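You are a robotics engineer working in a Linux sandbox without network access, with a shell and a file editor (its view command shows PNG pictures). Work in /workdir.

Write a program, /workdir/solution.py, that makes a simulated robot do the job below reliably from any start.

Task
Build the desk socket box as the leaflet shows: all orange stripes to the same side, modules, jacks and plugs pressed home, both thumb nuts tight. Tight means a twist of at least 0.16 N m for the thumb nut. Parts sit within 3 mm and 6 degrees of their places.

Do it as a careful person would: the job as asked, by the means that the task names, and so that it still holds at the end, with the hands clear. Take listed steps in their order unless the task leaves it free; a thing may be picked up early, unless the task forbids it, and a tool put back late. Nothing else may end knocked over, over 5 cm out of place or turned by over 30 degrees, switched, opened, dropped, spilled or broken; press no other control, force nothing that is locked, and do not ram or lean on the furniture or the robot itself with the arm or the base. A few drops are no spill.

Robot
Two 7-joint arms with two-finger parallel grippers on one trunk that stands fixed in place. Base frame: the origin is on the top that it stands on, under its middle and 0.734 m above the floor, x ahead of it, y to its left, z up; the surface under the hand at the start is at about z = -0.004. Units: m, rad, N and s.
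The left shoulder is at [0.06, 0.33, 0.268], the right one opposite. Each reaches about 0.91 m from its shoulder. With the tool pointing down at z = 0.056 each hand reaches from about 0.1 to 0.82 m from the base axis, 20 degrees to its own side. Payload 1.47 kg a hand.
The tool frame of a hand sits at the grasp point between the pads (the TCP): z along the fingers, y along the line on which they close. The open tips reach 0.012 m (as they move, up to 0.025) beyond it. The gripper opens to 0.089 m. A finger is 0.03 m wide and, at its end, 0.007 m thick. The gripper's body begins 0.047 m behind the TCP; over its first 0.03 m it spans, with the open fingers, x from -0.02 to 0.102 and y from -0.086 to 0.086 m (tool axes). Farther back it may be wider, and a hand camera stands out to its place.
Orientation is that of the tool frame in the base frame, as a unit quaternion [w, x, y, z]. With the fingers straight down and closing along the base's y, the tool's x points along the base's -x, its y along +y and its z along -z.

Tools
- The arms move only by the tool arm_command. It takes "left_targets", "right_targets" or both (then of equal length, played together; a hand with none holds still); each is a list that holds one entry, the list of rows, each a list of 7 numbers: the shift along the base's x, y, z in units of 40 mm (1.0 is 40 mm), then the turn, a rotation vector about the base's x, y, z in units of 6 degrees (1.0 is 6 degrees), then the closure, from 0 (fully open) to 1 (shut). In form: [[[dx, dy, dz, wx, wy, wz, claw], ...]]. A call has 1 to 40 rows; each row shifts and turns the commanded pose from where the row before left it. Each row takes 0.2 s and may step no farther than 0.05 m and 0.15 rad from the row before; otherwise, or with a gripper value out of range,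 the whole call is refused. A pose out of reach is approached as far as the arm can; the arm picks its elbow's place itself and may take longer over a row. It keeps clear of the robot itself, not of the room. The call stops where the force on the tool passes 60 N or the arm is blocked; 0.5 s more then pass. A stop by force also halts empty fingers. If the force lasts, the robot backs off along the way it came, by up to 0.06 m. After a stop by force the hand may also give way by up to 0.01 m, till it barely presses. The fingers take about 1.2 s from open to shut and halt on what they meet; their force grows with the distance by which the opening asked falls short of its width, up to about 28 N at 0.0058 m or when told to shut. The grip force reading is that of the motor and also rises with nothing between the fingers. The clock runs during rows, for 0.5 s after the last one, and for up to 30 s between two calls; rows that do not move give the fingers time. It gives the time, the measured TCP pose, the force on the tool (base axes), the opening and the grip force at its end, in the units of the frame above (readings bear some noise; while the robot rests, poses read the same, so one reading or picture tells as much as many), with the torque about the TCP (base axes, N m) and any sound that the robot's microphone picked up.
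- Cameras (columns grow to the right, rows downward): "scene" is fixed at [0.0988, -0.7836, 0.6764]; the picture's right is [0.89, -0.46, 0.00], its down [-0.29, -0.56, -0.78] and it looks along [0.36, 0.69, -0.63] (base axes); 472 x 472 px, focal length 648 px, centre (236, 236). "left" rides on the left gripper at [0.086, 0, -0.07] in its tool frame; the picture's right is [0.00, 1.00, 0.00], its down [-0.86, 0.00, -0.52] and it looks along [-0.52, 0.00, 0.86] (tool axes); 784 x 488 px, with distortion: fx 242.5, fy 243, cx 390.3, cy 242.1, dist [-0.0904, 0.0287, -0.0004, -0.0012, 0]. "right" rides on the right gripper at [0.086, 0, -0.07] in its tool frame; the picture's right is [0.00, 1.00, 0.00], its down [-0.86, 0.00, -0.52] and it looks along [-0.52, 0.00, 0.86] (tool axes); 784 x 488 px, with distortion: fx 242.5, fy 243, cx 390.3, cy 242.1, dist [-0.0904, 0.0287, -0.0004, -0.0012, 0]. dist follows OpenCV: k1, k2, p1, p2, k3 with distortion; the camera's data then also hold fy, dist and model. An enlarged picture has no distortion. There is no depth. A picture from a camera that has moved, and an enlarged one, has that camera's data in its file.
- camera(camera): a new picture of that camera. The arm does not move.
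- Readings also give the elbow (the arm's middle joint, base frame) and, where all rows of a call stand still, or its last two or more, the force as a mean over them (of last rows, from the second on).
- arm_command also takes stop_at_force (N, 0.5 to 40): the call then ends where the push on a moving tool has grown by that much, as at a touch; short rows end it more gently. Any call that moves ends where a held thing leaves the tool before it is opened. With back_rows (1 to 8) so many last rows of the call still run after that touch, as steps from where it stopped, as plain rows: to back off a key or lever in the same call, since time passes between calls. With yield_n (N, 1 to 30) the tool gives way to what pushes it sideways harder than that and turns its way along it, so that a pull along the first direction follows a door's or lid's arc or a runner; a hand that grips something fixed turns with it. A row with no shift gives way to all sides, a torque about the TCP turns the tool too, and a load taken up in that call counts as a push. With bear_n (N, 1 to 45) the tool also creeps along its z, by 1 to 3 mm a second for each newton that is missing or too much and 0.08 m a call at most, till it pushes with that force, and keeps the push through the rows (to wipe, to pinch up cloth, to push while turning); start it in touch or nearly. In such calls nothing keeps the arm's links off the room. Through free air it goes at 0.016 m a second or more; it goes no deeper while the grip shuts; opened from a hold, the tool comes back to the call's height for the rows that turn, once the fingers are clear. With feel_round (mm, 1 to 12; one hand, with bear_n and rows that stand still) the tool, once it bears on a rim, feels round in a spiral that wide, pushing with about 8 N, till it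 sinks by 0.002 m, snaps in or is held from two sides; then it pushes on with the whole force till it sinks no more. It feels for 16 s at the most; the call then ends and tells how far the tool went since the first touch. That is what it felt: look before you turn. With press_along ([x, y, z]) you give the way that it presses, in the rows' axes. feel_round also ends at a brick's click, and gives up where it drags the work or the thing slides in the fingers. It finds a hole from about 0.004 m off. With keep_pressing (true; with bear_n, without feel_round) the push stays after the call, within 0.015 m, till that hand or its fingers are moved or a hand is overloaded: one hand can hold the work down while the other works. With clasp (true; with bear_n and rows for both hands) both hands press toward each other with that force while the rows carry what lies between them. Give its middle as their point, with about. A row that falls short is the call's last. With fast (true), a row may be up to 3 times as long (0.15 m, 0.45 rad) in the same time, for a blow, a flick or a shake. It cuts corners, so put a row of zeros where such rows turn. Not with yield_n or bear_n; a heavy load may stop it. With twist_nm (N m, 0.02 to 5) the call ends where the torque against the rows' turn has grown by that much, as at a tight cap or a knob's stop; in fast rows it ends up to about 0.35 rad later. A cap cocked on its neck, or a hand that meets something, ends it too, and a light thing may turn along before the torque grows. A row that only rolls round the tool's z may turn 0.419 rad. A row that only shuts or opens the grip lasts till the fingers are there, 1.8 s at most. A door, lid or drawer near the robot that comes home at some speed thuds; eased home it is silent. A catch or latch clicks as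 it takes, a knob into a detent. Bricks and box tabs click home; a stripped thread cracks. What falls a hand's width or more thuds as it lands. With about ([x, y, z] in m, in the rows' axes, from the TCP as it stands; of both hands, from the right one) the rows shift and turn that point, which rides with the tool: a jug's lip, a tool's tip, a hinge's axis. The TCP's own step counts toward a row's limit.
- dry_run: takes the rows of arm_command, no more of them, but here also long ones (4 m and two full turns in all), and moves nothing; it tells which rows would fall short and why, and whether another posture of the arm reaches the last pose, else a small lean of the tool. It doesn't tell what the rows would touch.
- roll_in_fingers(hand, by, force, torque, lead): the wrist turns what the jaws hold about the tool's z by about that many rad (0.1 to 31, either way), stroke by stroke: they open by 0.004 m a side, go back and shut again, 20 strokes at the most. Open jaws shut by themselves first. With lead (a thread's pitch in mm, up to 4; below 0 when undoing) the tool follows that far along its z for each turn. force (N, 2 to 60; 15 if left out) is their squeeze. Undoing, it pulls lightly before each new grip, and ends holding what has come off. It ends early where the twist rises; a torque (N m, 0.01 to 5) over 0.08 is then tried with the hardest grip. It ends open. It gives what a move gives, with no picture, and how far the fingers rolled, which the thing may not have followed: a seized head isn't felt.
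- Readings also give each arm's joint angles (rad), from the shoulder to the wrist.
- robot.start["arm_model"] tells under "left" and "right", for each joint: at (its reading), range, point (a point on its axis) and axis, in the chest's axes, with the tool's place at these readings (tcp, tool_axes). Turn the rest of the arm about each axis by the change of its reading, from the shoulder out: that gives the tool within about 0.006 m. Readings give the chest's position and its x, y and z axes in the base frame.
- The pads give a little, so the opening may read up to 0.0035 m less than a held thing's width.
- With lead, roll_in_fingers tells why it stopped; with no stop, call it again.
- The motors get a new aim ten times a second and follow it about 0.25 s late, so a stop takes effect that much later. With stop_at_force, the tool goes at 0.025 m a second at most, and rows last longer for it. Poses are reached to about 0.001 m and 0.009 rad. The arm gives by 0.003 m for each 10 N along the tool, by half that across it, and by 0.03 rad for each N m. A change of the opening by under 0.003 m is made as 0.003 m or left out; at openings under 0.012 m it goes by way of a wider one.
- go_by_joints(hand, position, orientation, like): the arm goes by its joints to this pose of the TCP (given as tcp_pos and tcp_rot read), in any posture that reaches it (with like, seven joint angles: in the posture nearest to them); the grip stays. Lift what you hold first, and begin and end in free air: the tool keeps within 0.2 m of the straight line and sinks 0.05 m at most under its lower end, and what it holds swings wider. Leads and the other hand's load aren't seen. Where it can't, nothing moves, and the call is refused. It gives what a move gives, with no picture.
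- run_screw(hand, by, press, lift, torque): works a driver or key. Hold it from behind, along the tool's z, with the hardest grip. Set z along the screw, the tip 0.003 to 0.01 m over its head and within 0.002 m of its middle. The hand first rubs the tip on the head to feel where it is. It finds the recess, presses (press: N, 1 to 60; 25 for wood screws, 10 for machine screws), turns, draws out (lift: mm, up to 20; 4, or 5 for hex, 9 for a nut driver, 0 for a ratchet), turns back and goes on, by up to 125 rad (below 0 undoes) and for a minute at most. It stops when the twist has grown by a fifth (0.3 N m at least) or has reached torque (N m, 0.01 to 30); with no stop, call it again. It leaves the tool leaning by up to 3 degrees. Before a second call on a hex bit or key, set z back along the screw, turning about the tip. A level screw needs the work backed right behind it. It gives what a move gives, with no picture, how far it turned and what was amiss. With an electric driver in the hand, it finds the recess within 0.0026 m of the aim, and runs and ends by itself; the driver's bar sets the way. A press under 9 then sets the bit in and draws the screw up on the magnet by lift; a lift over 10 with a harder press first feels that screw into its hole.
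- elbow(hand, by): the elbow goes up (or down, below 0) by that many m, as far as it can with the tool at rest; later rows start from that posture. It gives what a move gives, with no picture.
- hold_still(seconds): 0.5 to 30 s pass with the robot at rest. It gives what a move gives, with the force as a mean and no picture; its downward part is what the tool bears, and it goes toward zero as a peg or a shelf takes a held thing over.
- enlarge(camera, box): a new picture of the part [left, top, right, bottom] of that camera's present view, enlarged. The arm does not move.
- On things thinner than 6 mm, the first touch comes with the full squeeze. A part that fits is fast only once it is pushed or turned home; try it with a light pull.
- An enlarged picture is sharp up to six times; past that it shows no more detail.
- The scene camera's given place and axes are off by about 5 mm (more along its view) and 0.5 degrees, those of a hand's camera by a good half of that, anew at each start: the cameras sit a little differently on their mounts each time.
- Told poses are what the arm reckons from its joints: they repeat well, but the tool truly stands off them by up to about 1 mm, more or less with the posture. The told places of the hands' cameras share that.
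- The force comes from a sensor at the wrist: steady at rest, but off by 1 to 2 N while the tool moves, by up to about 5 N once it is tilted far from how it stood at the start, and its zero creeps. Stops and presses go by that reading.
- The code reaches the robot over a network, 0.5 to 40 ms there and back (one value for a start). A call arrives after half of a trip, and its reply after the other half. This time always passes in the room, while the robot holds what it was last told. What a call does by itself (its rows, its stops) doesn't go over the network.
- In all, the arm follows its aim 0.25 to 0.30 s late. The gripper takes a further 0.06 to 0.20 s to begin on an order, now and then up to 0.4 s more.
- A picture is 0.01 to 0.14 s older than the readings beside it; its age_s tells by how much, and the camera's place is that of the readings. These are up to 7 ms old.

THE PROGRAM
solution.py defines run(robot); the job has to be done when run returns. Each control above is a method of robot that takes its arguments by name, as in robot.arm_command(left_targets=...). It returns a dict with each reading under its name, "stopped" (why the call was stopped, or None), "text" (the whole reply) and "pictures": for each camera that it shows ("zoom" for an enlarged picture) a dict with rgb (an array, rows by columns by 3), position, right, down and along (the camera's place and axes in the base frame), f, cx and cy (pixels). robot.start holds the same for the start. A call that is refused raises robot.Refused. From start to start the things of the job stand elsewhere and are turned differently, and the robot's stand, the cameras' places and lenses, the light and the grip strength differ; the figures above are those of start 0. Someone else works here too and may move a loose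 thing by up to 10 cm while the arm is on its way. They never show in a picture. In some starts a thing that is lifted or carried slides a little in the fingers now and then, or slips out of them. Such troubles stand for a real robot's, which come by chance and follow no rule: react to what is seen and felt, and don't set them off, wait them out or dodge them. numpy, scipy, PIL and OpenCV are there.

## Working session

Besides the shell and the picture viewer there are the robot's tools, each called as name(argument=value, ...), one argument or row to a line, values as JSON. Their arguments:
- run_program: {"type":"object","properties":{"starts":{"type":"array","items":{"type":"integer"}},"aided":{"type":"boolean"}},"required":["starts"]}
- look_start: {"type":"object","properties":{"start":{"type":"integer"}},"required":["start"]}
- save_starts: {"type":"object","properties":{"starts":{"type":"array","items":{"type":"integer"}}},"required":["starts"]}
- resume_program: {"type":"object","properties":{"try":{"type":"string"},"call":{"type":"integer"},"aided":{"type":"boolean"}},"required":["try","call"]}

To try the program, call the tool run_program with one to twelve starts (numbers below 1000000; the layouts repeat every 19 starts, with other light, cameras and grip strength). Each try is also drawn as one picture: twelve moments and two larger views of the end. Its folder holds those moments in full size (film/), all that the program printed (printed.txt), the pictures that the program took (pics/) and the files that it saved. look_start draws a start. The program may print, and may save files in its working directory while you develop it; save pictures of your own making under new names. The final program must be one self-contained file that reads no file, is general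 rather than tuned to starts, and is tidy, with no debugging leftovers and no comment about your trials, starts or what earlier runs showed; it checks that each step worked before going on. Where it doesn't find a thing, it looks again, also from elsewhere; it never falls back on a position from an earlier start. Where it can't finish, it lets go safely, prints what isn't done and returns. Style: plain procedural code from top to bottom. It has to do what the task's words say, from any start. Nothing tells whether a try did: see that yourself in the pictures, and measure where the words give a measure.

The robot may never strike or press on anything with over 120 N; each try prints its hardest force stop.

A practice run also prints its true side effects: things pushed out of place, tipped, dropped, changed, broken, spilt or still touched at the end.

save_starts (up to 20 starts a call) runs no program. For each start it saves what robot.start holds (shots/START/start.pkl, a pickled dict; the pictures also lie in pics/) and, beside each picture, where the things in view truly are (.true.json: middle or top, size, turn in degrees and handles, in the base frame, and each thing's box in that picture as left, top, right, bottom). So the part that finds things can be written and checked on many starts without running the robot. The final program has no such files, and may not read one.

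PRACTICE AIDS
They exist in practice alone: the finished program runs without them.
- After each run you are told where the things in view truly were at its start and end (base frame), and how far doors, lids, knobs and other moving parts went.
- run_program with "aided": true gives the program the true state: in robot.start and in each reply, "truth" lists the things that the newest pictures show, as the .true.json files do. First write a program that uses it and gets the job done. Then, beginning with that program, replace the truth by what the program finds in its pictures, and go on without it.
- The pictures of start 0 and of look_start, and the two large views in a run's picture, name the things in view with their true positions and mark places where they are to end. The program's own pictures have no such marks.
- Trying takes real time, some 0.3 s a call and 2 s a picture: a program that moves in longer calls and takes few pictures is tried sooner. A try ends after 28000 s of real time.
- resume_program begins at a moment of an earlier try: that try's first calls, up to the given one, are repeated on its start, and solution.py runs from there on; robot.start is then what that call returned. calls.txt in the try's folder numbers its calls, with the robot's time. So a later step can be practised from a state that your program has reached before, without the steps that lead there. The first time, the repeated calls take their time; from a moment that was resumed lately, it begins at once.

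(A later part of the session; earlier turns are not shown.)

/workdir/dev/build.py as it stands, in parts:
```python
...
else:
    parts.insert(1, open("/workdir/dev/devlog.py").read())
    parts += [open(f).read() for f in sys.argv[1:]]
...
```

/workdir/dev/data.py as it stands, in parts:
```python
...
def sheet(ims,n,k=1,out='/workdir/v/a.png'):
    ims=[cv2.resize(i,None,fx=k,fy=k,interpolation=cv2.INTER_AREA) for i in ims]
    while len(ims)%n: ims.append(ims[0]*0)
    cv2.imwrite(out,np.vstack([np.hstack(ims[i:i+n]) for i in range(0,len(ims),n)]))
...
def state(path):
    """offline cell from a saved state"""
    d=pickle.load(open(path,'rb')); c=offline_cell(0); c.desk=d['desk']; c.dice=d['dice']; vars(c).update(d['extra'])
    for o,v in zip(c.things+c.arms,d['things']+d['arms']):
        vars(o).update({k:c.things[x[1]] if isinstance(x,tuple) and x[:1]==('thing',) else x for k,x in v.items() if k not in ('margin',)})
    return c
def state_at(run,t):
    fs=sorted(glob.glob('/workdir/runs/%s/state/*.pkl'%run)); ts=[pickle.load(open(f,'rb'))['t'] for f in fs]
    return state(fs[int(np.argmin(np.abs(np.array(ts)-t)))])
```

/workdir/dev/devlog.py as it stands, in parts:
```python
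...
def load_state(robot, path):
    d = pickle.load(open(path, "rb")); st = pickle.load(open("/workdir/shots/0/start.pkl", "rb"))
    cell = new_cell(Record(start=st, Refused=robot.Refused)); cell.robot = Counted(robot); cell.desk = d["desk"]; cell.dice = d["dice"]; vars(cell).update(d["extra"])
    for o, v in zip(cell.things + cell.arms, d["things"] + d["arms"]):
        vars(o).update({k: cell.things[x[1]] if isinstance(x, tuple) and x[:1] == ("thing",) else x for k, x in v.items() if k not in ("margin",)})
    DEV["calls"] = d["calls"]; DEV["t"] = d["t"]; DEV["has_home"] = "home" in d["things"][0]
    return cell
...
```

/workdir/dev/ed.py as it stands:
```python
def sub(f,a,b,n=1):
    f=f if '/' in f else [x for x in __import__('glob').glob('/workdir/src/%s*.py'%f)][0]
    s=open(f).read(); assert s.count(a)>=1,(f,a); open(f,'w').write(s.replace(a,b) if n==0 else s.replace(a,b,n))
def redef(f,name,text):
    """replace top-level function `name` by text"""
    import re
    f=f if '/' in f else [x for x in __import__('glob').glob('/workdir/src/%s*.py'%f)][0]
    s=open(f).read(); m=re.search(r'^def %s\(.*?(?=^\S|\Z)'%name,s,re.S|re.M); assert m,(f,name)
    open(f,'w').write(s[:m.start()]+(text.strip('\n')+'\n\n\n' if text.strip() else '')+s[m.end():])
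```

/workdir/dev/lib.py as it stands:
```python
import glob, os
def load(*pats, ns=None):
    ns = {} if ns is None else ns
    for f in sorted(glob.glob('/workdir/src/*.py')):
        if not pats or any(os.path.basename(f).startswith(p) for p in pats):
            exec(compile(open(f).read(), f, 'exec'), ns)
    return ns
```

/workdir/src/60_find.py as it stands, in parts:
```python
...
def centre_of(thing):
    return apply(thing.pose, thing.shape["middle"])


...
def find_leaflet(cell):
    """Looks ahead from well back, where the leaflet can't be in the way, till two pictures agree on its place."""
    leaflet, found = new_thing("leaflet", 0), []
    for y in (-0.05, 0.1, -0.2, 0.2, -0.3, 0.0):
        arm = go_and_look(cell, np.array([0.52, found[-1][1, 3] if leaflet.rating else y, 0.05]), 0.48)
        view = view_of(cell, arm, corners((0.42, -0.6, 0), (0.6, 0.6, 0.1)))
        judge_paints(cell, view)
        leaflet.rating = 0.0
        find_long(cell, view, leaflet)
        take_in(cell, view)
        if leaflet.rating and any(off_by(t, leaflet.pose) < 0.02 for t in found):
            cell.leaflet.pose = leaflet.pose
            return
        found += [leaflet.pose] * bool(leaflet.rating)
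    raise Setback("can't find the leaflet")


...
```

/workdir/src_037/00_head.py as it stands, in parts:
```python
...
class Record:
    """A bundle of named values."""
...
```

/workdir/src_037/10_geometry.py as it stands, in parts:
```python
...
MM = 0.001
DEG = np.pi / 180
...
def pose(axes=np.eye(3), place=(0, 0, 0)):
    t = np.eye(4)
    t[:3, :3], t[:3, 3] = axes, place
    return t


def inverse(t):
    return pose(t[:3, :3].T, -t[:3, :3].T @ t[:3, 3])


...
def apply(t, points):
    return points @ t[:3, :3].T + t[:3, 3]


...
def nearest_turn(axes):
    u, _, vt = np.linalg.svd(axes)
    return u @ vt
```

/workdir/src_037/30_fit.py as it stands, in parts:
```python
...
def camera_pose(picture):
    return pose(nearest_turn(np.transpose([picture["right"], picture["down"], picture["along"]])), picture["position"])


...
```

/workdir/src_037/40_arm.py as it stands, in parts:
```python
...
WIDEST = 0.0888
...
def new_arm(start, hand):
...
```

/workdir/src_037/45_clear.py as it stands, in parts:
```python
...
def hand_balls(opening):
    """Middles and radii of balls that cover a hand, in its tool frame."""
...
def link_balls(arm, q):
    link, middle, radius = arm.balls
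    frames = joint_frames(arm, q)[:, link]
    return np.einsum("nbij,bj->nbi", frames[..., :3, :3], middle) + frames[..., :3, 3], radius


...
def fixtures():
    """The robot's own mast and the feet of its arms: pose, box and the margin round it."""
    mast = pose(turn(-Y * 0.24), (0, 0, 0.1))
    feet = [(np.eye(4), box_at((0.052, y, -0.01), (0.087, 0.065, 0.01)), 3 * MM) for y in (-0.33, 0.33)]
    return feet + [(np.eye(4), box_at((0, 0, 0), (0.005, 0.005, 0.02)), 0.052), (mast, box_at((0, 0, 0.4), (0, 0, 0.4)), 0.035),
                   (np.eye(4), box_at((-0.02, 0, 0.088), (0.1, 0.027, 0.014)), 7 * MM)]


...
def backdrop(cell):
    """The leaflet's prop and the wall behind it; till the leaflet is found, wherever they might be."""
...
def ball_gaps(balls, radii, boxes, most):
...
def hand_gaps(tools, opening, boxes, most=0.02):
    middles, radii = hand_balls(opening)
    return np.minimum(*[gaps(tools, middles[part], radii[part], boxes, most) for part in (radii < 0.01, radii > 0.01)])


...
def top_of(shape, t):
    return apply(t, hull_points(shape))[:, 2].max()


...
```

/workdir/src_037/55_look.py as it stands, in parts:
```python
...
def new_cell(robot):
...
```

View /workdir/runs/041_start79/film.png

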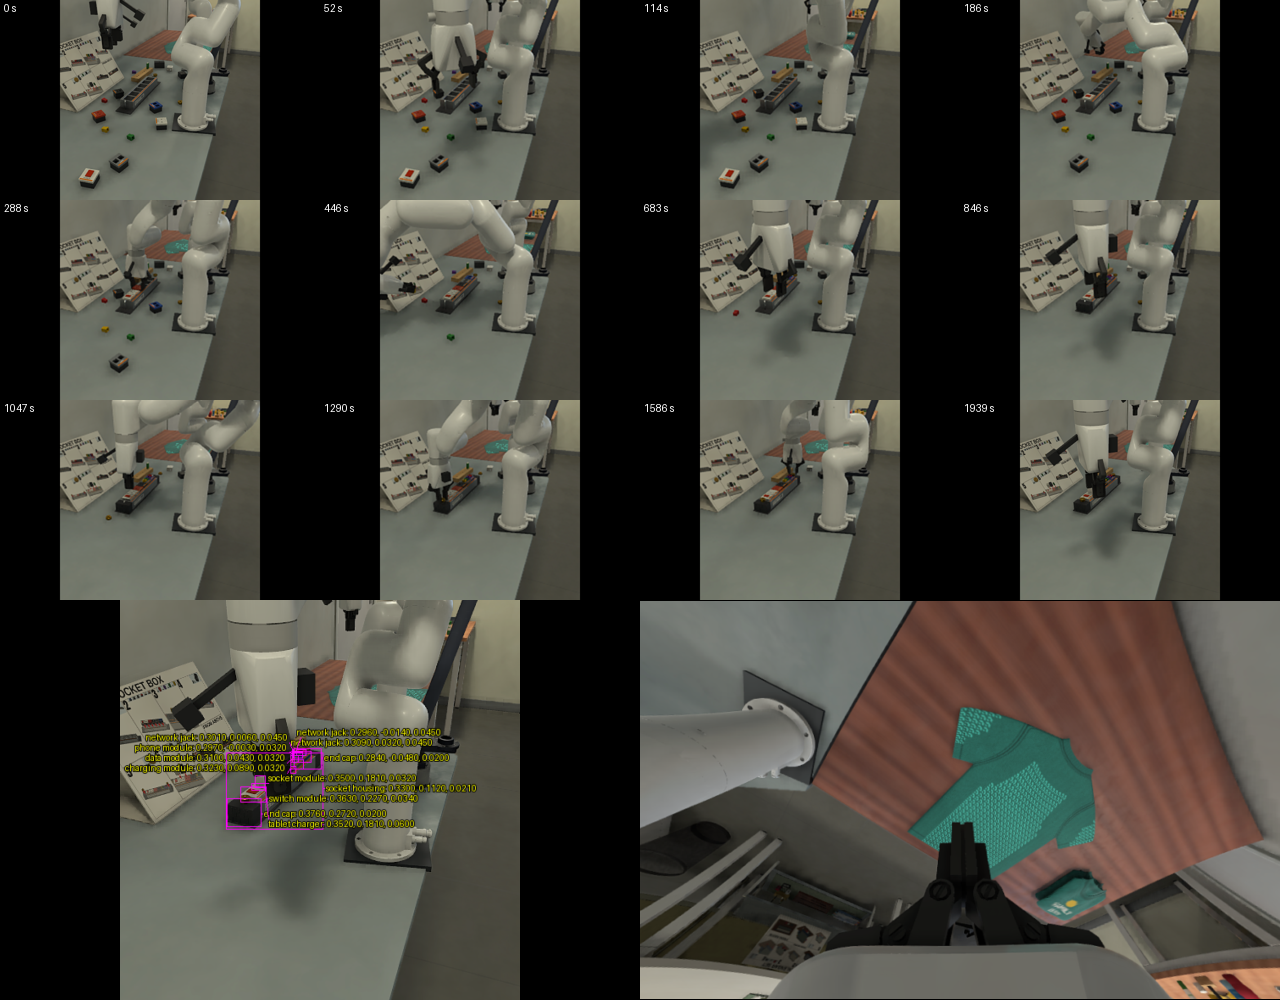

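```bash
cd /workdir && cat src/40_arm.py src/45_clear.py; grep -n "183[0-6]\." runs/041_start79/calls.txt | cut -c1-250
```

```text
# ---------------------------------------------------------------- the arms

WIDEST = 0.0888
SOLVED = [0, 1, 3, 4, 5, 6]  # the third joint is left as it is; at zero it keeps the elbow up


def new_arm(start, hand):
    model = start["arm_model"][hand]
    chest = pose(np.transpose(start["chest axes"]), start["chest position"])
    axis, point = unit(np.array(model["axis"]) @ chest[:3, :3].T), apply(chest, np.array(model["point"]))
    twist = np.zeros((7, 4, 4))
    twist[:, :3, :3] = np.cross(np.eye(3), axis[:, None])
    twist[:, :3, 3] = np.cross(point, axis)
    bones = [(2, point[1], point[3], 0.085), (3, point[3], point[4], 0.06), (5, point[5], point[6], 0.06),
             (4, point[5] - 0.05 * axis[5], point[5] + 0.05 * axis[5], 0.06)]
    balls = [(link, a + (b - a) * s, radius) for link, a, b, radius in bones for s in np.linspace(0, 1, 6)]
    return Record(hand=hand, side=np.sign(point[0, 1]), at=np.array(model["at"]), range=np.array(model["range"]),
                  axis=axis, point=point, twist=twist, shoulder=point[1], balls=[np.array(v) for v in zip(*balls)],
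                  model_tool=chest @ pose(nearest_turn(np.transpose(model["tool_axes"])), model["tcp"]),
                  opening=WIDEST, held=None, failed=[])


def joint_frames(arm, q):
    """How each link has moved from the model's posture, for a batch of joint angles."""
    angle = (q - arm.at)[..., None, None]
    frames = np.eye(4) + np.sin(angle) * arm.twist + (1 - np.cos(angle)) * (arm.twist @ arm.twist)
    for i in range(1, 7):
        frames[:, i] = frames[:, i - 1] @ frames[:, i]
    return frames


def tools_at(arm, q):
    return joint_frames(arm, q)[:, -1] @ arm.model_tool


def joints_for(arm, targets, seed=None):
    """Joint angles for a batch of tool poses, and how far each stays from a limit; below zero is out of reach."""
    q = np.tile([0, 0.2, 0, 2.2, 0, 0.74, 0], (len(targets), 1))
    if seed is None:
        wrist = targets[:, :3, 3] - 0.25 * targets[:, :3, 2] - arm.shoulder
        q[:, 0] = np.arctan2(wrist[:, 1], wrist[:, 0]) * np.sign(arm.axis[0, 2])
        rest = tools_at(arm, q)[:, :3, :3].transpose(0, 2, 1) @ targets[:, :3, :3]
        roll = np.arctan2(rest[:, 1, 0] - rest[:, 0, 1], rest[:, 0, 0] + rest[:, 1, 1])
        q[:, 6] = roll * np.sign(arm.axis[6] @ arm.model_tool[:3, 2])
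    else:
        q[:] = seed
    live, miss, agility = np.arange(len(q)), np.ones(len(q)), np.zeros(len(q))
    for left in range(15, -1, -1):
        frames = joint_frames(arm, q[live])
        tool = frames[:, -1] @ arm.model_tool
        axes = (frames[..., :3, :3] @ arm.axis[..., None])[..., 0]
        points = (frames[..., :3, :3] @ arm.point[..., None])[..., 0] + frames[..., :3, 3]
        rates = np.concatenate([np.cross(axes, tool[:, None, :3, 3] - points), 0.3 * axes], 2)[:, SOLVED]
        twist = 0.5 * np.cross(tool[:, :3, :3], targets[live, :3, :3], axis=1).sum(2)
        error = np.hstack([targets[live, :3, 3] - tool[:, :3, 3], 0.3 * twist])
        size = np.linalg.norm(error, axis=1)
        normal = rates @ rates.transpose(0, 2, 1)
        q[np.ix_(live, SOLVED)] += np.linalg.solve(normal + (1e-4 + 0.1 * size)[:, None, None] * np.eye(6), rates @ error[..., None])[..., 0]
        done = (size < 0.2 * MM) | (size > 0.97 * miss[live]) & (left < 11) | (left == 0)
        miss[live], agility[live[done]] = size, np.sqrt(np.maximum(np.linalg.eigvalsh(normal[done])[:, 0], 0))
        live = live[~done]
        if not len(live):
            break
    if seed is None:
        q[:, 6] = wrap(q[:, 6])
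    slack = np.minimum(q - arm.range[:, 0], arm.range[:, 1] - q).min(1)
    return q, np.where(miss < 1 * MM, np.minimum(slack, 12 * agility), -1.0)
# ---------------------------------------------------------------- keeping clear

def tip_of(opening):
    """How far the finger tips reach beyond the TCP."""
    return np.sqrt(0.055 ** 2 - (opening / 2 - 0.00895) ** 2) - 0.03004


def hand_balls(opening):
    """Middles and radii of balls that cover a hand, in its tool frame."""
    tip, half = tip_of(opening) / MM, opening / 2 / MM
    side = [(x, half + 3.5, tip - z, 3.5) for x in np.linspace(-12.5, 12.5, 7) for z in (3.5, 8)]
    side += [(x, half + 6.5, tip - z, 6.5) for x in (-9.5, 0, 9.5) for z in (16.5, 24, 32, 40)]
    side += [(0, half + 12, tip - 47, 13), (0, half + 26, tip - 61, 15), (0, half / 2 + 30.5, tip / 2 - 76, 15)]
    side += [(2, 28, -71, 24), (0, 17, -105, 36), (-38, 10, -95, 20)]
    middle = [(2, 0, -71, 24), (88, 0, -78, 21), (66, 0, -95, 13), (46, 0, -108, 14), (0, 0, -140, 42), (0, 0, -175, 43)]
    balls = np.vstack([side, np.multiply(side, (1, -1, 1, 1)), middle]) * MM
    return balls[:, :3], balls[:, 3]


def hand_screens(opening):
    """Boxes of the fingers and the gripper's body, which hide things from its camera."""
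    tip, half = tip_of(opening), opening / 2
    side = np.array([[(-0.016, half, tip - 0.012), (0.016, half + 0.007, tip)],
                     [(-0.016, half, tip - 0.045), (0.016, half + 0.013, tip - 0.010)],
                     [(-0.016, half + 0.003, tip - 0.080), (0.016, half + 0.040, tip - 0.040)]])
    return np.vstack([side, np.sort(side * (1, -1, 1), 1), [[(-0.025, -0.055, -0.09), (0.027, 0.055, -0.046)]]])


def link_balls(arm, q):
    link, middle, radius = arm.balls
    frames = joint_frames(arm, q)[:, link]
    return np.einsum("nbij,bj->nbi", frames[..., :3, :3], middle) + frames[..., :3, 3], radius


def box_at(place, half):
    return np.array([np.subtract(place, half), np.add(place, half)])


def fixtures():
    """The robot's own mast and the feet of its arms: pose, box and the margin round it."""
    mast = pose(turn(-Y * 0.24), (0, 0, 0.1))
    feet = [(np.eye(4), box_at((0.052, y, -0.01), (0.087, 0.065, 0.01)), 3 * MM) for y in (-0.33, 0.33)]
    return feet + [(np.eye(4), box_at((0, 0, 0), (0.005, 0.005, 0.02)), 0.052), (mast, box_at((0, 0, 0.4), (0, 0, 0.4)), 0.035),
                   (np.eye(4), box_at((-0.02, 0, 0.088), (0.1, 0.027, 0.014)), 7 * MM)]


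def solids(cell, *ignore):
    """What stands on the desk, as pose, box and the margin round it; with the housing, what sits in it is ignored too."""
    found = fixtures() + [(np.eye(4), box_at(arm.shoulder * (1, 1, 0.5), (0, 0, 0.17)), 0.065) for arm in cell.arms]
    for thing in cell.things:
        if thing.pose is not None and thing not in ignore and not (thing.seated and cell.housing in ignore):
            found += [(thing.pose, box, 0.5 * MM if thing.seated else thing.margin) for box in thing.shape["boxes"]]
    return found


def backdrop(cell):
    """The leaflet's prop and the wall behind it; till the leaflet is found, wherever they might be."""
    leaflets = [cell.leaflet.pose]
    if cell.leaflet.pose is None:
        leaflets = [pose(turn(Z * (yaw - np.pi / 2))) @ pose(turn(-X * LEAFLET_LEAN), (0, 0.46, 0)) for yaw in (-0.25, 0.25)]
    props = [(t, box_at((0, 0.09, 0.15), (0.2 * len(leaflets), 0.08, 0.14)), 7 * MM) for t in leaflets]
    return props + [(t @ pose(turn(X * LEAFLET_LEAN)), box_at((0, 1.19, 0), (2, 1, 2)), 0.0) for t in leaflets]


def obstacles(cell, *ignore):
    return solids(cell, *ignore) + backdrop(cell)


def desk_top(cell, margin):
    return np.eye(4), box_at((0, 0, cell.desk - 1), (2, 2, 1)), margin


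def arm_solids(arm, q):
    """The room that the robot keeps free round an arm."""
    links, radii = link_balls(arm, q[None])
    hand = [(apply(tools_at(arm, q[None])[0], np.array([0.02, 0, z])), 0.1) for z in (-0.05, -0.15)]
    upper = [(middle, 0.13) for middle in links[0, :6:2]]
    return [(np.eye(4), box_at(middle, 0), radius + 0.04) for middle, radius in [*zip(links[0], radii), *hand, *upper]]


def other_of(cell, arm):
    return cell.arms[cell.arms[0] is arm]


def parking_spots(arm):
    return np.array([pose(turn(Z * yaw) @ DOWN, (0.22, 0.63 * arm.side, 0.3)) for yaw in np.arange(0, 360, 30) * DEG])


def parked_solids(arm):
    return arm_solids(arm, joints_for(arm, parking_spots(arm)[:1])[0][0])


def gaps(tools, middles, radii, boxes, most=0.02):
    """For a body of balls at each of a batch of poses, the least gap to the boxes, up to the most that matters."""
    balls = (tools[:, :3].transpose(1, 0, 2).reshape(-1, 4) @ np.vstack([middles.T, np.ones(len(middles))])).astype(np.float32)
    return ball_gaps(balls.reshape(3, len(tools), len(middles)), np.broadcast_to(radii, len(middles)).astype(np.float32), boxes, most)


def ball_gaps(balls, radii, boxes, most):
    least = np.full(balls.shape[1], most)
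    lo, hi = (balls - radii).min(2), (balls + radii).max(2)
    for t, box, margin in boxes:
        middle, half = apply(t, (box[0] + box[1]) / 2)[:, None], (box[1] - box[0])[:, None] / 2
        extent = np.abs(t[:3, :3]) @ half + margin + most
        near = ((lo < middle + extent) & (hi > middle - extent)).all(0)
        if near.any():
            local = t[:3, :3].T.astype(np.float32) @ (balls[:, near].reshape(3, -1) - middle.astype(np.float32))
            out = np.abs(local) - half.astype(np.float32)
            gap = np.sqrt((np.maximum(out, 0) ** 2).sum(0)) + np.minimum(out.max(0), 0)
            least[near] = np.minimum(least[near], (gap.reshape(-1, len(radii)) - radii).min(1) - margin)
    return least


def room_at(points, boxes, most=0.02):
    return ball_gaps(points.T[..., None], np.zeros(1), boxes, most)


def spread_over(poses, points):
    return points @ poses[:, :3, :3].transpose(0, 2, 1) + poses[:, None, :3, 3]


def hand_gaps(tools, opening, boxes, most=0.02):
    middles, radii = hand_balls(opening)
    return np.minimum(*[gaps(tools, middles[part], radii[part], boxes, most) for part in (radii < 0.01, radii > 0.01)])


def arm_gaps(arm, q, boxes):
    """The gaps of the wrist and the forearm's end; the rest of the arm can't meet anything."""
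    middles, radii = link_balls(arm, q)
    return ball_gaps(middles[:, 10:].transpose(2, 0, 1), radii[10:], boxes, 0.05)


def hull_points(shape):
    return np.vstack([corners(*box) for box in shape["boxes"]])


def bottom_of(shape, t):
    return apply(t, hull_points(shape))[:, 2].min()


def top_of(shape, t):
    return apply(t, hull_points(shape))[:, 2].max()


def load_gaps(tools, shape, in_hand, boxes):
    hull = np.vstack([list(itertools.product(*np.linspace(*box, 3).T)) for box in shape["boxes"]])
    return gaps(tools, apply(in_hand, hull), 0, boxes)
1125:1125 1833.0 s arm_command
1126:1126 1834.0 s hold_still
1127:1127 1835.7 s arm_command
```

```bash
cd /workdir && cat > /tmp/h.py <<'EOF'
exec(open('/workdir/dev/data.py').read())
c=state_at('041_start79',1834); a=c.arms[0]
print(a.tool, a.q, 'lean', np.arccos(-a.tool[2,2])/DEG)
m,r=link_balls(a,a.q[None]); print(np.c_[m[0],r])
for t in c.things:
    if t.pose is None: continue
    b=[(t.pose,x,0) for x in t.shape['boxes']]
    print(t.name, centre_of(t).round(3), 'top %.3f'%top_of(t.shape,t.pose), 'hand %.1f'%(hand_gaps(a.tool[None],a.width,b,0.1)[0]/MM), 'arm %.1f'%(ball_gaps(m[:,6:].transpose(2,0,1),r[6:],b,0.2)[0]/MM), apply(inverse(a.tool),centre_of(t)).round(3))
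print('backdrop', ball_gaps(m[:,6:].transpose(2,0,1),r[6:],backdrop(c),0.2), 'fixt', [ball_gaps(m[:,6:].transpose(2,0,1),r[6:],[f],0.2)[0] for f in fixtures()], c.desk)
print(apply(inverse(a.tool),m[0][10:]).round(3))
EOF
python3 /tmp/h.py; cat src/70_plan.py; ls runs/041_start79/pics | tail -30
```

```text
[[-0.12  -0.947 -0.298  0.421]
 [-0.338  0.321 -0.885 -0.338]
 [ 0.933 -0.006 -0.359  0.028]
 [ 0.     0.     0.     1.   ]] [ 0.836  1.121  0.063  1.23   1.635  0.897 -2.292] lean 68.98781272995312
[[ 0.06   0.33   0.268  0.085]
 [ 0.098  0.287  0.284  0.085]
 [ 0.136  0.244  0.3    0.085]
 [ 0.174  0.201  0.316  0.085]
 [ 0.212  0.158  0.332  0.085]
 [ 0.25   0.115  0.348  0.085]
 [ 0.25   0.115  0.348  0.06 ]
 [ 0.287  0.069  0.311  0.06 ]
 [ 0.324  0.022  0.274  0.06 ]
 [ 0.361 -0.025  0.237  0.06 ]
 [ 0.398 -0.071  0.2    0.06 ]
 [ 0.435 -0.118  0.163  0.06 ]
 [ 0.435 -0.118  0.163  0.06 ]
 [ 0.442 -0.136  0.147  0.06 ]
 [ 0.448 -0.153  0.13   0.06 ]
 [ 0.454 -0.17   0.114  0.06 ]
 [ 0.46  -0.188  0.098  0.06 ]
 [ 0.466 -0.205  0.082  0.06 ]
 [ 0.462 -0.141  0.198  0.06 ]
 [ 0.451 -0.132  0.184  0.06 ]
 [ 0.441 -0.123  0.17   0.06 ]
 [ 0.43  -0.113  0.156  0.06 ]
 [ 0.419 -0.104  0.142  0.06 ]
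 [ 0.409 -0.095  0.128  0.06 ]]
housing [0.33  0.111 0.017] top 0.049 hand 100.0 arm 75.7 [-0.151  0.231 -0.367]
leaflet [0.593 0.094 0.126] top 0.258 hand 47.2 arm 35.6 [-0.075 -0.024 -0.469]
stand [ 0.365 -0.138  0.005] top 0.018 hand 42.3 arm 49.6 [-0.082  0.117 -0.152]
switch module [0.363 0.227 0.033] top 0.051 hand 100.0 arm 200.0 [-0.179  0.236 -0.484]
white socket module [0.35  0.181 0.033] top 0.048 hand 100.0 arm 199.2 [-0.162  0.234 -0.44 ]
red socket module [0.337 0.134 0.033] top 0.048 hand 100.0 arm 163.8 [-0.145  0.232 -0.395]
charging module [0.323 0.088 0.033] top 0.048 hand 100.0 arm 128.0 [-0.127  0.23  -0.35 ]
data module [0.31  0.042 0.033] top 0.048 hand 100.0 arm 98.6 [-0.11   0.228 -0.305]
phone module [ 0.297 -0.004  0.033] top 0.048 hand 100.0 arm 80.1 [-0.093  0.225 -0.26 ]
yellow jack [0.315 0.052 0.046] top 0.057 hand 100.0 arm 116.0 [-0.102  0.226 -0.32 ]
green jack [0.309 0.032 0.046] top 0.057 hand 100.0 arm 104.2 [-0.094  0.225 -0.3  ]
purple jack [0.302 0.006 0.046] top 0.057 hand 100.0 arm 91.9 [-0.084  0.224 -0.275]
red jack [ 0.296 -0.014  0.046] top 0.057 hand 100.0 arm 85.1 [-0.077  0.223 -0.256]
end cap [ 0.284 -0.048  0.02 ] top 0.040 hand 100.0 arm 73.1 [-0.089  0.223 -0.213]
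end cap [0.376 0.271 0.02 ] top 0.040 hand 100.0 arm 200.0 [-0.208  0.238 -0.523]
thumb nut [0.374 0.264 0.048] top 0.054 hand 100.0 arm 200.0 [-0.179  0.238 -0.526]
thumb nut [ 0.286 -0.041  0.048] top 0.054 hand 100.0 arm 82.3 [-0.065  0.224 -0.23 ]
charger [0.352 0.18  0.069] top 0.090 hand 100.0 arm 172.2 [-0.128  0.232 -0.453]
adaptor [ 0.409 -0.373  0.01 ] top 0.026 hand 5.7 arm 102.5 [-0.003  0.001  0.041]
stick light [ 0.347 -0.208  0.037] top 0.057 hand 54.1 arm 54.2 [-0.027  0.112 -0.097]
backdrop [0.043] fixt [np.float64(0.2), np.float64(0.2), np.float64(0.2), np.float64(0.2), np.float64(0.2)] -0.005763007228678087
[[ 0.074  0.107 -0.291]
 [ 0.05   0.057 -0.247]
 [ 0.05   0.057 -0.247]
 [ 0.04   0.045 -0.228]
 [ 0.03   0.034 -0.208]
 [ 0.02   0.022 -0.189]
 [ 0.01   0.011 -0.17 ]
 [ 0.    -0.    -0.15 ]
 [ 0.088  0.024 -0.247]
 [ 0.073  0.037 -0.247]
 [ 0.058  0.05  -0.247]
 [ 0.043  0.063 -0.247]
 [ 0.028  0.076 -0.247]
 [ 0.013  0.09  -0.247]]
# ---------------------------------------------------------------- choosing grasps

SPARE = 0.012  # how much wider than a part the fingers come down on it
RELAY = 2.0  # the cost of putting a part down to take it anew


def grasps_across(part, closing, box):
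    """Poses of the tool that close along an axis on a box of a part, each with its width, its flaws and its direction."""
    width, face = np.abs(closing) @ (box[1] - box[0]), box * (1 - np.abs(closing))
    cover, area = grid(*face, np.ptp(face, axis=0).max() / 16) - face.mean(0), np.prod(box[1] - box[0]) / width
    first, sideways = X if closing[2] else -Z, np.linspace(-10, 10, 9 if part.name == "thumb nut" else 5) * MM
    for angle in np.arange(0, 360, 5) * DEG:
        axes = turn(closing * angle) @ np.column_stack([np.cross(closing, first), closing, first])
        points = cover @ axes
        shifts, depths = (v.ravel() for v in np.meshgrid(sideways, points[:, 2].min() + np.r_[4:13:1.5, 14:30:3] * MM))
        held = (np.abs(points[:, 0] - shifts[:, None]) < 0.014) & (np.abs(points[:, 2] - depths[:, None] + 0.019) < 0.018)
        share = held / np.maximum(held.sum(1, keepdims=True), 1)
        middles = share @ points
        leverage = np.sqrt(np.maximum(share @ (points ** 2).sum(1) - (middles ** 2).sum(1), 1e-12))
        aside = np.linalg.norm((middles @ axes.T + face.mean(0) - part.shape["middle"])[:, :2], axis=1)
        flaws = (3 * MM / leverage) ** 2 + 20e-6 / (held.mean(1) * area + 1e-9) + (aside / 0.012) ** 2 + (shifts / 0.025) ** 2 + (depths / 0.06) ** 2
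        places = np.column_stack([shifts, 0 * shifts, depths - tip_of(width)]) @ axes.T + face.mean(0) + np.abs(closing) * box.mean(0)
        yield [(pose(axes, place), width, flaw) for place, flaw in zip(places, flaws) if flaw < 3 + 2 * (part.name == "thumb nut")]


def grasps_of(part):
    """Many poses of the tool on a part; those of a group differ only by a shift."""
    if part.kind.grasps is None:
        box = part.shape["boxes"][part.kind.grip]
        ways_to_close = [(X, box), (Y, box)]
        if part.name == "thumb nut":
            ways_to_close = [(Y, np.array([(-3.2, -12.1, 6), (3.2, 12.1, 14)]) * MM)]
        elif not part.kind.lies[2]:  # what lies on its side can be taken end to end as well
            half = np.r_[(7.3 * MM, 8.1 * MM) if part.name in JACKS else (4 * MM, 3 * MM), part.shape["hi"][2] / 2]
            ways_to_close.append((Z, box_at(Z * half, half)))
        groups = [group for closing, box in ways_to_close for sign in (-1, 1) for group in grasps_across(part, sign * closing, box)]
        found = [(*grasp, i) for i, group in enumerate(groups) for grasp in group]
        part.kind.grasps = Record(**dict(zip(("poses", "widths", "flaws", "groups"), map(np.array, zip(*found)))))
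    return part.kind.grasps


def some_of(grasps, chosen):
    return Record(**{key: values[chosen] for key, values in vars(grasps).items()})


def alike(part, t):
    """The poses in which a part looks the same as in t."""
    return np.array([t @ pose(turn(Z * 2 * np.pi * i / part.kind.turns)) for i in range(part.kind.turns)])


def heights(tools, widths):
    """How high the lowest point of the shut hand is at each pose."""
    lowest = np.zeros(len(tools))
    for width in np.unique(widths):
        middles, radii = hand_balls(width)
        same = widths == width
        lowest[same] = (tools[same, 2, :3] @ middles.T - radii - 2 * MM * (radii > 0.01)).min(1) + tools[same, 2, 3]
    return lowest - 2.2 * MM * np.abs(2 * tools[:, 2, 0] * tools[:, 2, 2])


def hold_costs(cell, part, poses, grasps, spare=SPARE, ease=8 * MM):
    """What it costs each arm to hold a part at each of some poses by each grasp; without end where it can't."""
    costs = np.full((len(poses), 2, len(grasps.poses)), np.inf)
    upward = np.einsum("ni,gij->ngj", poses[:, 2, :3], grasps.poses[:, :3, :3])
    n, g = np.nonzero((upward[..., 2] < -0.05) & (np.abs(upward[..., 1]) < 0.3))
    height = heights(poses[n] @ grasps.poses[g], grasps.widths[g]) - cell.desk
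    n, g, height = (v[height > 1.2 * MM] for v in (n, g, height))
    tools, gap = poses[n] @ grasps.poses[g], np.zeros(len(n))
    boxes = obstacles(cell, part)
    tall = [box for box in boxes if apply(box[0], box[1][1])[2] > 0.09]
    for width in np.unique(grasps.widths[g]):
        same = grasps.widths[g] == width
        checks = ((0, width, boxes), (0, width + spare, boxes), (0.04, width + spare, tall), (0.085, width + spare, tall))
        gap[same] = np.min([hand_gaps(shifted(tools[same], Z * rise), opening, some, ease) for rise, opening, some in checks], 0)
    n, g, height, tools, gap = (v[gap > 0] for v in (n, g, height, tools, gap))
    if len(n):
        _, first, group = np.unique(n * 10 ** 6 + grasps.groups[g], return_index=True, return_inverse=True)
        awkward = np.arccos(np.clip(-tools[:, 2, 2], -1, 1)) ** 2 + 3 * ramp(height, 2.5 * MM, 1.2 * MM)
        for side, arm in enumerate(cell.arms):
            q, slack = joints_for(arm, tools[first])
            lifted, slack_lifted = joints_for(arm, shifted(tools[first], Z * 0.085), q)
            other = parked_solids(other_of(cell, arm))
            apart = np.min([arm_gaps(arm, q, boxes + other + [desk_top(cell, 0)]), arm_gaps(arm, lifted, tall + other),
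                            *[hand_gaps(shifted(tools[first], Z * rise), WIDEST, other, 0.05) for rise in (0, 0.1)]], 0)
            room = np.minimum(gap * 8 * MM / ease, apart[group] - 5 * MM)
            costs[n, side, g] = strain(np.minimum(slack, slack_lifted)[group], room) + awkward + (1 - apart[group] / 0.05) + misgiving(arm, tools)
    return costs


def free_spots(cell, part, count, favour):
    """Poses by chance in which a part could rest in the open, well within the desk, mostly on its favoured faces."""
    places = grid((0.13, -0.47, 0), (0.52, 0.37, 0), 0.015) + Z * (cell.desk + 0.01)
    size = np.linalg.norm(part.shape["hi"] - part.shape["lo"]) / 2
    room = room_at(places, obstacles(cell, part) + cell.reserved, size + 0.06) - size
    chance = np.clip(room - 0.012, 1e-6, None) ** 3
    rests = part.shape["rests"]
    likely = favour * np.array([1 + 6 * (abs(t[2, 2]) > 0.99) + 6 * (abs(t[2, :3] @ part.kind.lies) > 0.9) for t in rests])
    picks = zip(cell.dice.choice(places, count, p=chance / chance.sum()), cell.dice.choice(len(rests), count, p=likely / likely.sum()))
    spots = []
    for place, i in picks:
        t = pose(turn(Z * cell.dice.uniform(0, 2 * np.pi))) @ rests[i]
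        spots.append(shifted(t, (place - apply(t, part.shape["middle"])) * (1, 1, 0) + Z * cell.desk))
    return np.array(spots)


def from_above(tools):
    """Whether the fingers point downward and close about level."""
    return (tools[..., 2, 2] < -0.05) & (np.abs(tools[..., 2, 1]) < 0.3)


def seat_costs(cell, part, seats, grasps):
    """The costs of bringing a part to each of the seats; an upright hand, or else one with its camera on top, sees them best."""
    camera_side = grasps.poses[:, 2, 0]
    slant = np.where(camera_side > 0, 2.5, 12) * camera_side ** 2 + 1.5 * np.abs(camera_side)
    costs = hold_costs(cell, part, shifted(seats, Z * part.kind.proud), grasps, 6 * MM, 3 * MM)
    if part.name == "thumb nut":  # an upright hand turns it on through the next two of its like poses
        slant = np.where(np.abs(camera_side) < 1e-4, 0, np.inf)
        costs = np.max([np.roll(costs, i, 0) for i in range(3)], 0)
    return costs + slant + grasps.flaws


def plan_relays(cell, part, grasps, here, there):
    """Spots to put a part down on the way, a choice of its grasps, and what it costs to go on by each spot and grasp.
    A part that lies on its face can only be laid on its side from a little over the desk."""
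    lift = 0.02 * (part.pose[2, 2] < -0.9)
    resting = [t @ grasps.poses for t in part.shape["rests"]]
    clearance = np.array([np.where(from_above(tools), heights(tools, grasps.widths), -1) for tools in resting]) - 2 * MM
    ends = np.array([np.isfinite(costs).any((0, 1)) for costs in (here, there)])
    order = np.argsort(grasps.flaws + np.minimum(here.min((0, 1)), 9) + np.minimum(there.min((0, 1)), 9))
    marks = np.column_stack([grasps.groups, *(clearance > 0), *(clearance > -lift), *ends])
    few = order[np.unique(marks[order], axis=0, return_index=True)[1]]
    grasps, there = some_of(grasps, few), there[..., few]
    spots = free_spots(cell, part, 150, 8 ** ((clearance > -lift) @ ends.T).sum(1))
    taking = laying = hold_costs(cell, part, spots, grasps)
    if lift:
        laying = np.minimum(taking, hold_costs(cell, part, shifted(spots, Z * lift), grasps) + RELAY)
    onward = there
    for _ in range(3):
        from_spots = (taking + grasps.flaws + onward.min(0)).min((1, 2))
        onward = np.vstack([there, laying + RELAY + from_spots[:, None, None]])
    return spots, few, onward


def plan_move(cell, part, seats):
    """The next move of a part on its best way to one of the seats, at once or by a spot on the desk; without seats, its best grasp."""
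    grasps, starts = grasps_of(part), alike(part, part.pose)
    here = hold_costs(cell, part, starts, grasps) + grasps.flaws
    goals, onward = (seats, seat_costs(cell, part, seats, grasps)) if len(seats) else (starts, here)
    direct, there = (here.min(0) + onward.min(0)).min(), onward.min()  # dev
    if len(seats) and (here.min(0) + onward.min(0)).min() > RELAY + onward.min() + 1.0:
        spots, few, onward = plan_relays(cell, part, grasps, here, onward)
        goals, grasps, here = np.vstack([seats, spots]), some_of(grasps, few), here[..., few]
    total = here.min(0) + onward.min(0)
    side, g = np.unravel_index(np.argmin(total), total.shape)
    log("plan", part.name, total[side, g], "direct", direct, "here", here.min(), "there", there)  # dev
    if np.isinf(total[side, g]):
        raise Setback("found no way to carry the %s" % part.name)
    goal = np.argmin(onward[:, side, g])
    return Record(arm=cell.arms[side], start=starts[np.argmin(here[:, side, g])], grasp=grasps.poses[g], width=grasps.widths[g],
                  goal=goals[goal], seat=goal if goal < len(seats) else None)


def spot_for_load(cell, arm):
    """Where the held part is best put down as it sits in the fingers; if need be, it is let go a little over the desk."""
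    grasp = Record(poses=inverse(arm.in_hand)[None], widths=np.array([arm.width]), groups=np.zeros(1, int))
    spots = free_spots(cell, arm.held, 600, 0.01 + from_above(arm.held.shape["rests"] @ grasp.poses))
    costs = np.min([hold_costs(cell, arm.held, shifted(spots, Z * lift), grasp)[:, cell.arms.index(arm), 0] + 600 * lift
                    for lift in (0, 5 * MM, 15 * MM)], 0)
    if np.isinf(costs.min()):
        raise Setback("found no place to put the %s down" % arm.held.name)
    return spots[np.argmin(costs + 2 * np.linalg.norm(spots[:, :3, 3] - arm.tool[:3, 3], axis=1))]
871_zoom.json
871_zoom.png
875_zoom.json
875_zoom.png
876_zoom.json
876_zoom.png
886_zoom.json
886_zoom.png
887_zoom.json
887_zoom.png
891_zoom.json
891_zoom.png
895_zoom.json
895_zoom.png
896_zoom.json
896_zoom.png
907_zoom.json
907_zoom.png
908_zoom.json
908_zoom.png
910_zoom.json
910_zoom.png
911_zoom.json
911_zoom.png
926_zoom.json
926_zoom.png
955_zoom.json
955_zoom.png
982_zoom.json
982_zoom.png
```

```bash
cd /workdir && cat > /tmp/h.py <<'EOF'
exec(open('/workdir/dev/data.py').read())
ims=[]
for s in range(19):
    st=pickle.load(open(f'/workdir/shots/{s}/start.pkl','rb')); c=new_cell(Record(start=st))
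    p=st['pictures']['scene']; cam=camera_pose(p); im=np.asarray(p['rgb'])[...,::-1].copy()
    for a in c.arms:
        w=apply(inverse(cam),apply(a.tool,np.array([0,0,-0.22]))); u,v=w[:2]/w[2]*p['f']+(p['cx'],p['cy']); R=0.17/w[2]*p['f']
        if w[2]>0 and R*0.4<u<im.shape[1]-R*0.4 and R*0.45<v<im.shape[0]:
            k=200/R; A=np.array([[k,0,200-k*u],[0,k,200-k*v]]); o=cv2.warpAffine(im,A,(400,400),flags=cv2.INTER_CUBIC)
            m,r=link_balls(a,a.q[None]); hm,hr=hand_balls(a.width)
            mask=np.zeros((400,400),np.uint8)
            for b,rr in list(zip(m[0][10:],r[10:]))+list(zip(apply(a.tool,hm),hr)):
                b=apply(inverse(cam),b); q=A@np.r_[b[:2]/b[2]*p['f']+(p['cx'],p['cy']),1]; cv2.circle(mask,tuple(np.rint(q).astype(int)),int(rr/b[2]*p['f']*k),1,-1)
            cv2.drawContours(o,cv2.findContours(mask,cv2.RETR_EXTERNAL,cv2.CHAIN_APPROX_NONE)[0],-1,(0,255,0),1)
            for z in (0.15,0.2,0.25,0.3):
                b=apply(inverse(cam),apply(a.tool,-Z*z)); q=A@np.r_[b[:2]/b[2]*p['f']+(p['cx'],p['cy']),1]; cv2.circle(o,tuple(np.rint(q).astype(int)),2,(0,0,255),-1)
            cv2.putText(o,'%d %s'%(s,a.hand),(5,15),0,0.5,(0,255,255)); ims.append(o)
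print(len(ims)); sheet(ims[:12],4)
EOF
python3 /tmp/h.py
```

```text
16
```

View /workdir/v/a.png

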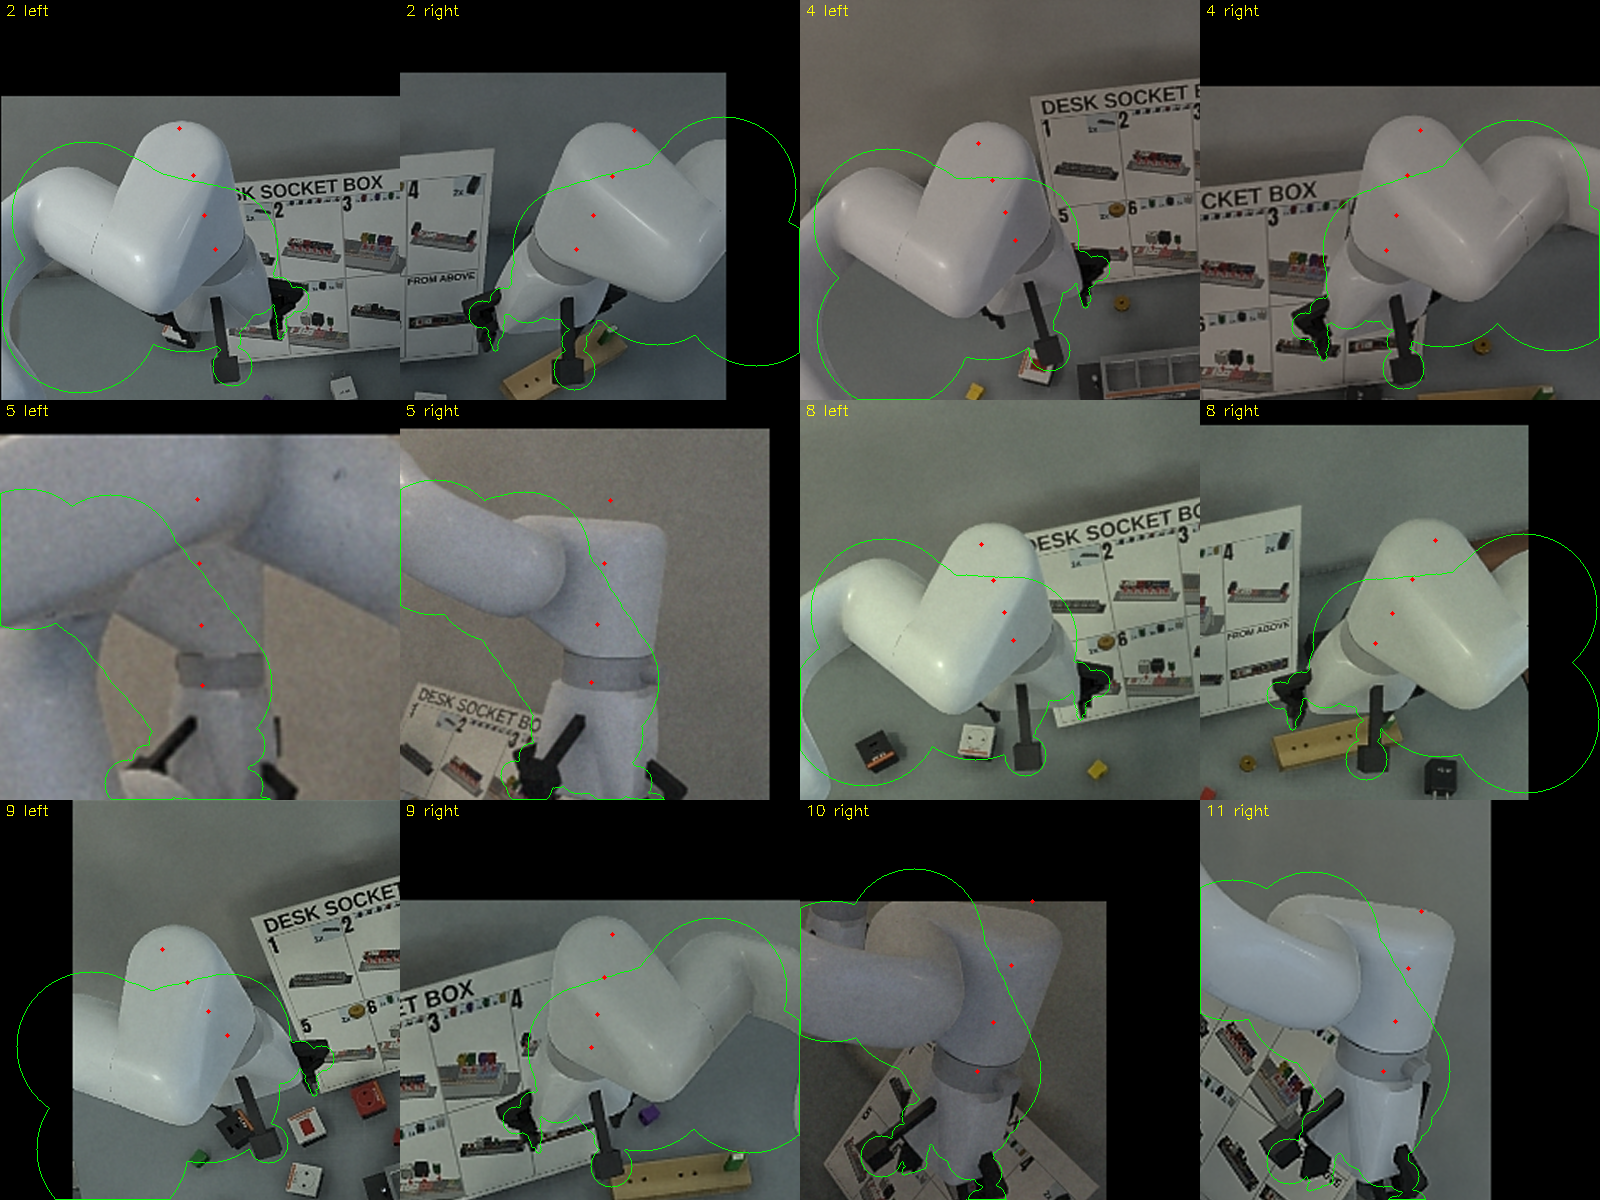

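```bash
cd /workdir && cat > /tmp/e.py <<'EOF'
exec(open('/workdir/dev/ed.py').read())
sub('40', '''    bones = [(2, point[1], point[3], 0.085), (3, point[3], point[4], 0.06), (5, point[5], point[6], 0.06),
             (4, point[5] - 0.05 * axis[5], point[5] + 0.05 * axis[5], 0.06)]
''', '''    tool = chest @ pose(nearest_turn(np.transpose(model["tool_axes"])), model["tcp"])
    bones = [(2, point[1], point[3], 0.085), (3, point[3], point[4], 0.06), (4, point[5] - 0.05 * axis[5], point[5] + 0.05 * axis[5], 0.06),
             (5, point[5], point[6], 0.06), (5, point[6], point[6] - 0.117 * tool[:3, 2], 0.05)]
''')
sub('40', '''                  model_tool=chest @ pose(nearest_turn(np.transpose(model["tool_axes"])), model["tcp"]),
                  opening=WIDEST,''', '''                  model_tool=tool, opening=WIDEST,''')
sub('/workdir/dev/data.py', "if k not in ('margin',)", "if k not in ('margin','balls')")
sub('/workdir/dev/devlog.py', 'if k not in ("margin",)', 'if k not in ("margin", "balls")')
EOF
python3 /tmp/e.py; python3 /tmp/h.py; cat > /tmp/g.py <<'EOF'
exec(open('/workdir/dev/data.py').read())
c=state_at('041_start79',1834); a=c.arms[0]
st=pickle.load(open('/workdir/shots/0/start.pkl','rb')); b=new_arm(st,'left'); 
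m,r=link_balls(b,a.q[None])
for t in (c.leaflet,c.stand,c.housing,c.parts[-1]): print(t.name, ball_gaps(m[:,6:].transpose(2,0,1),r[6:],[(t.pose,x,0) for x in t.shape['boxes']],0.2)[0]/MM)
EOF
python3 /tmp/g.py
```

```text
16
leaflet -16.807364498467987
stand 49.65672701841825
housing 75.87033672596178
stick light 54.254153456189435
```

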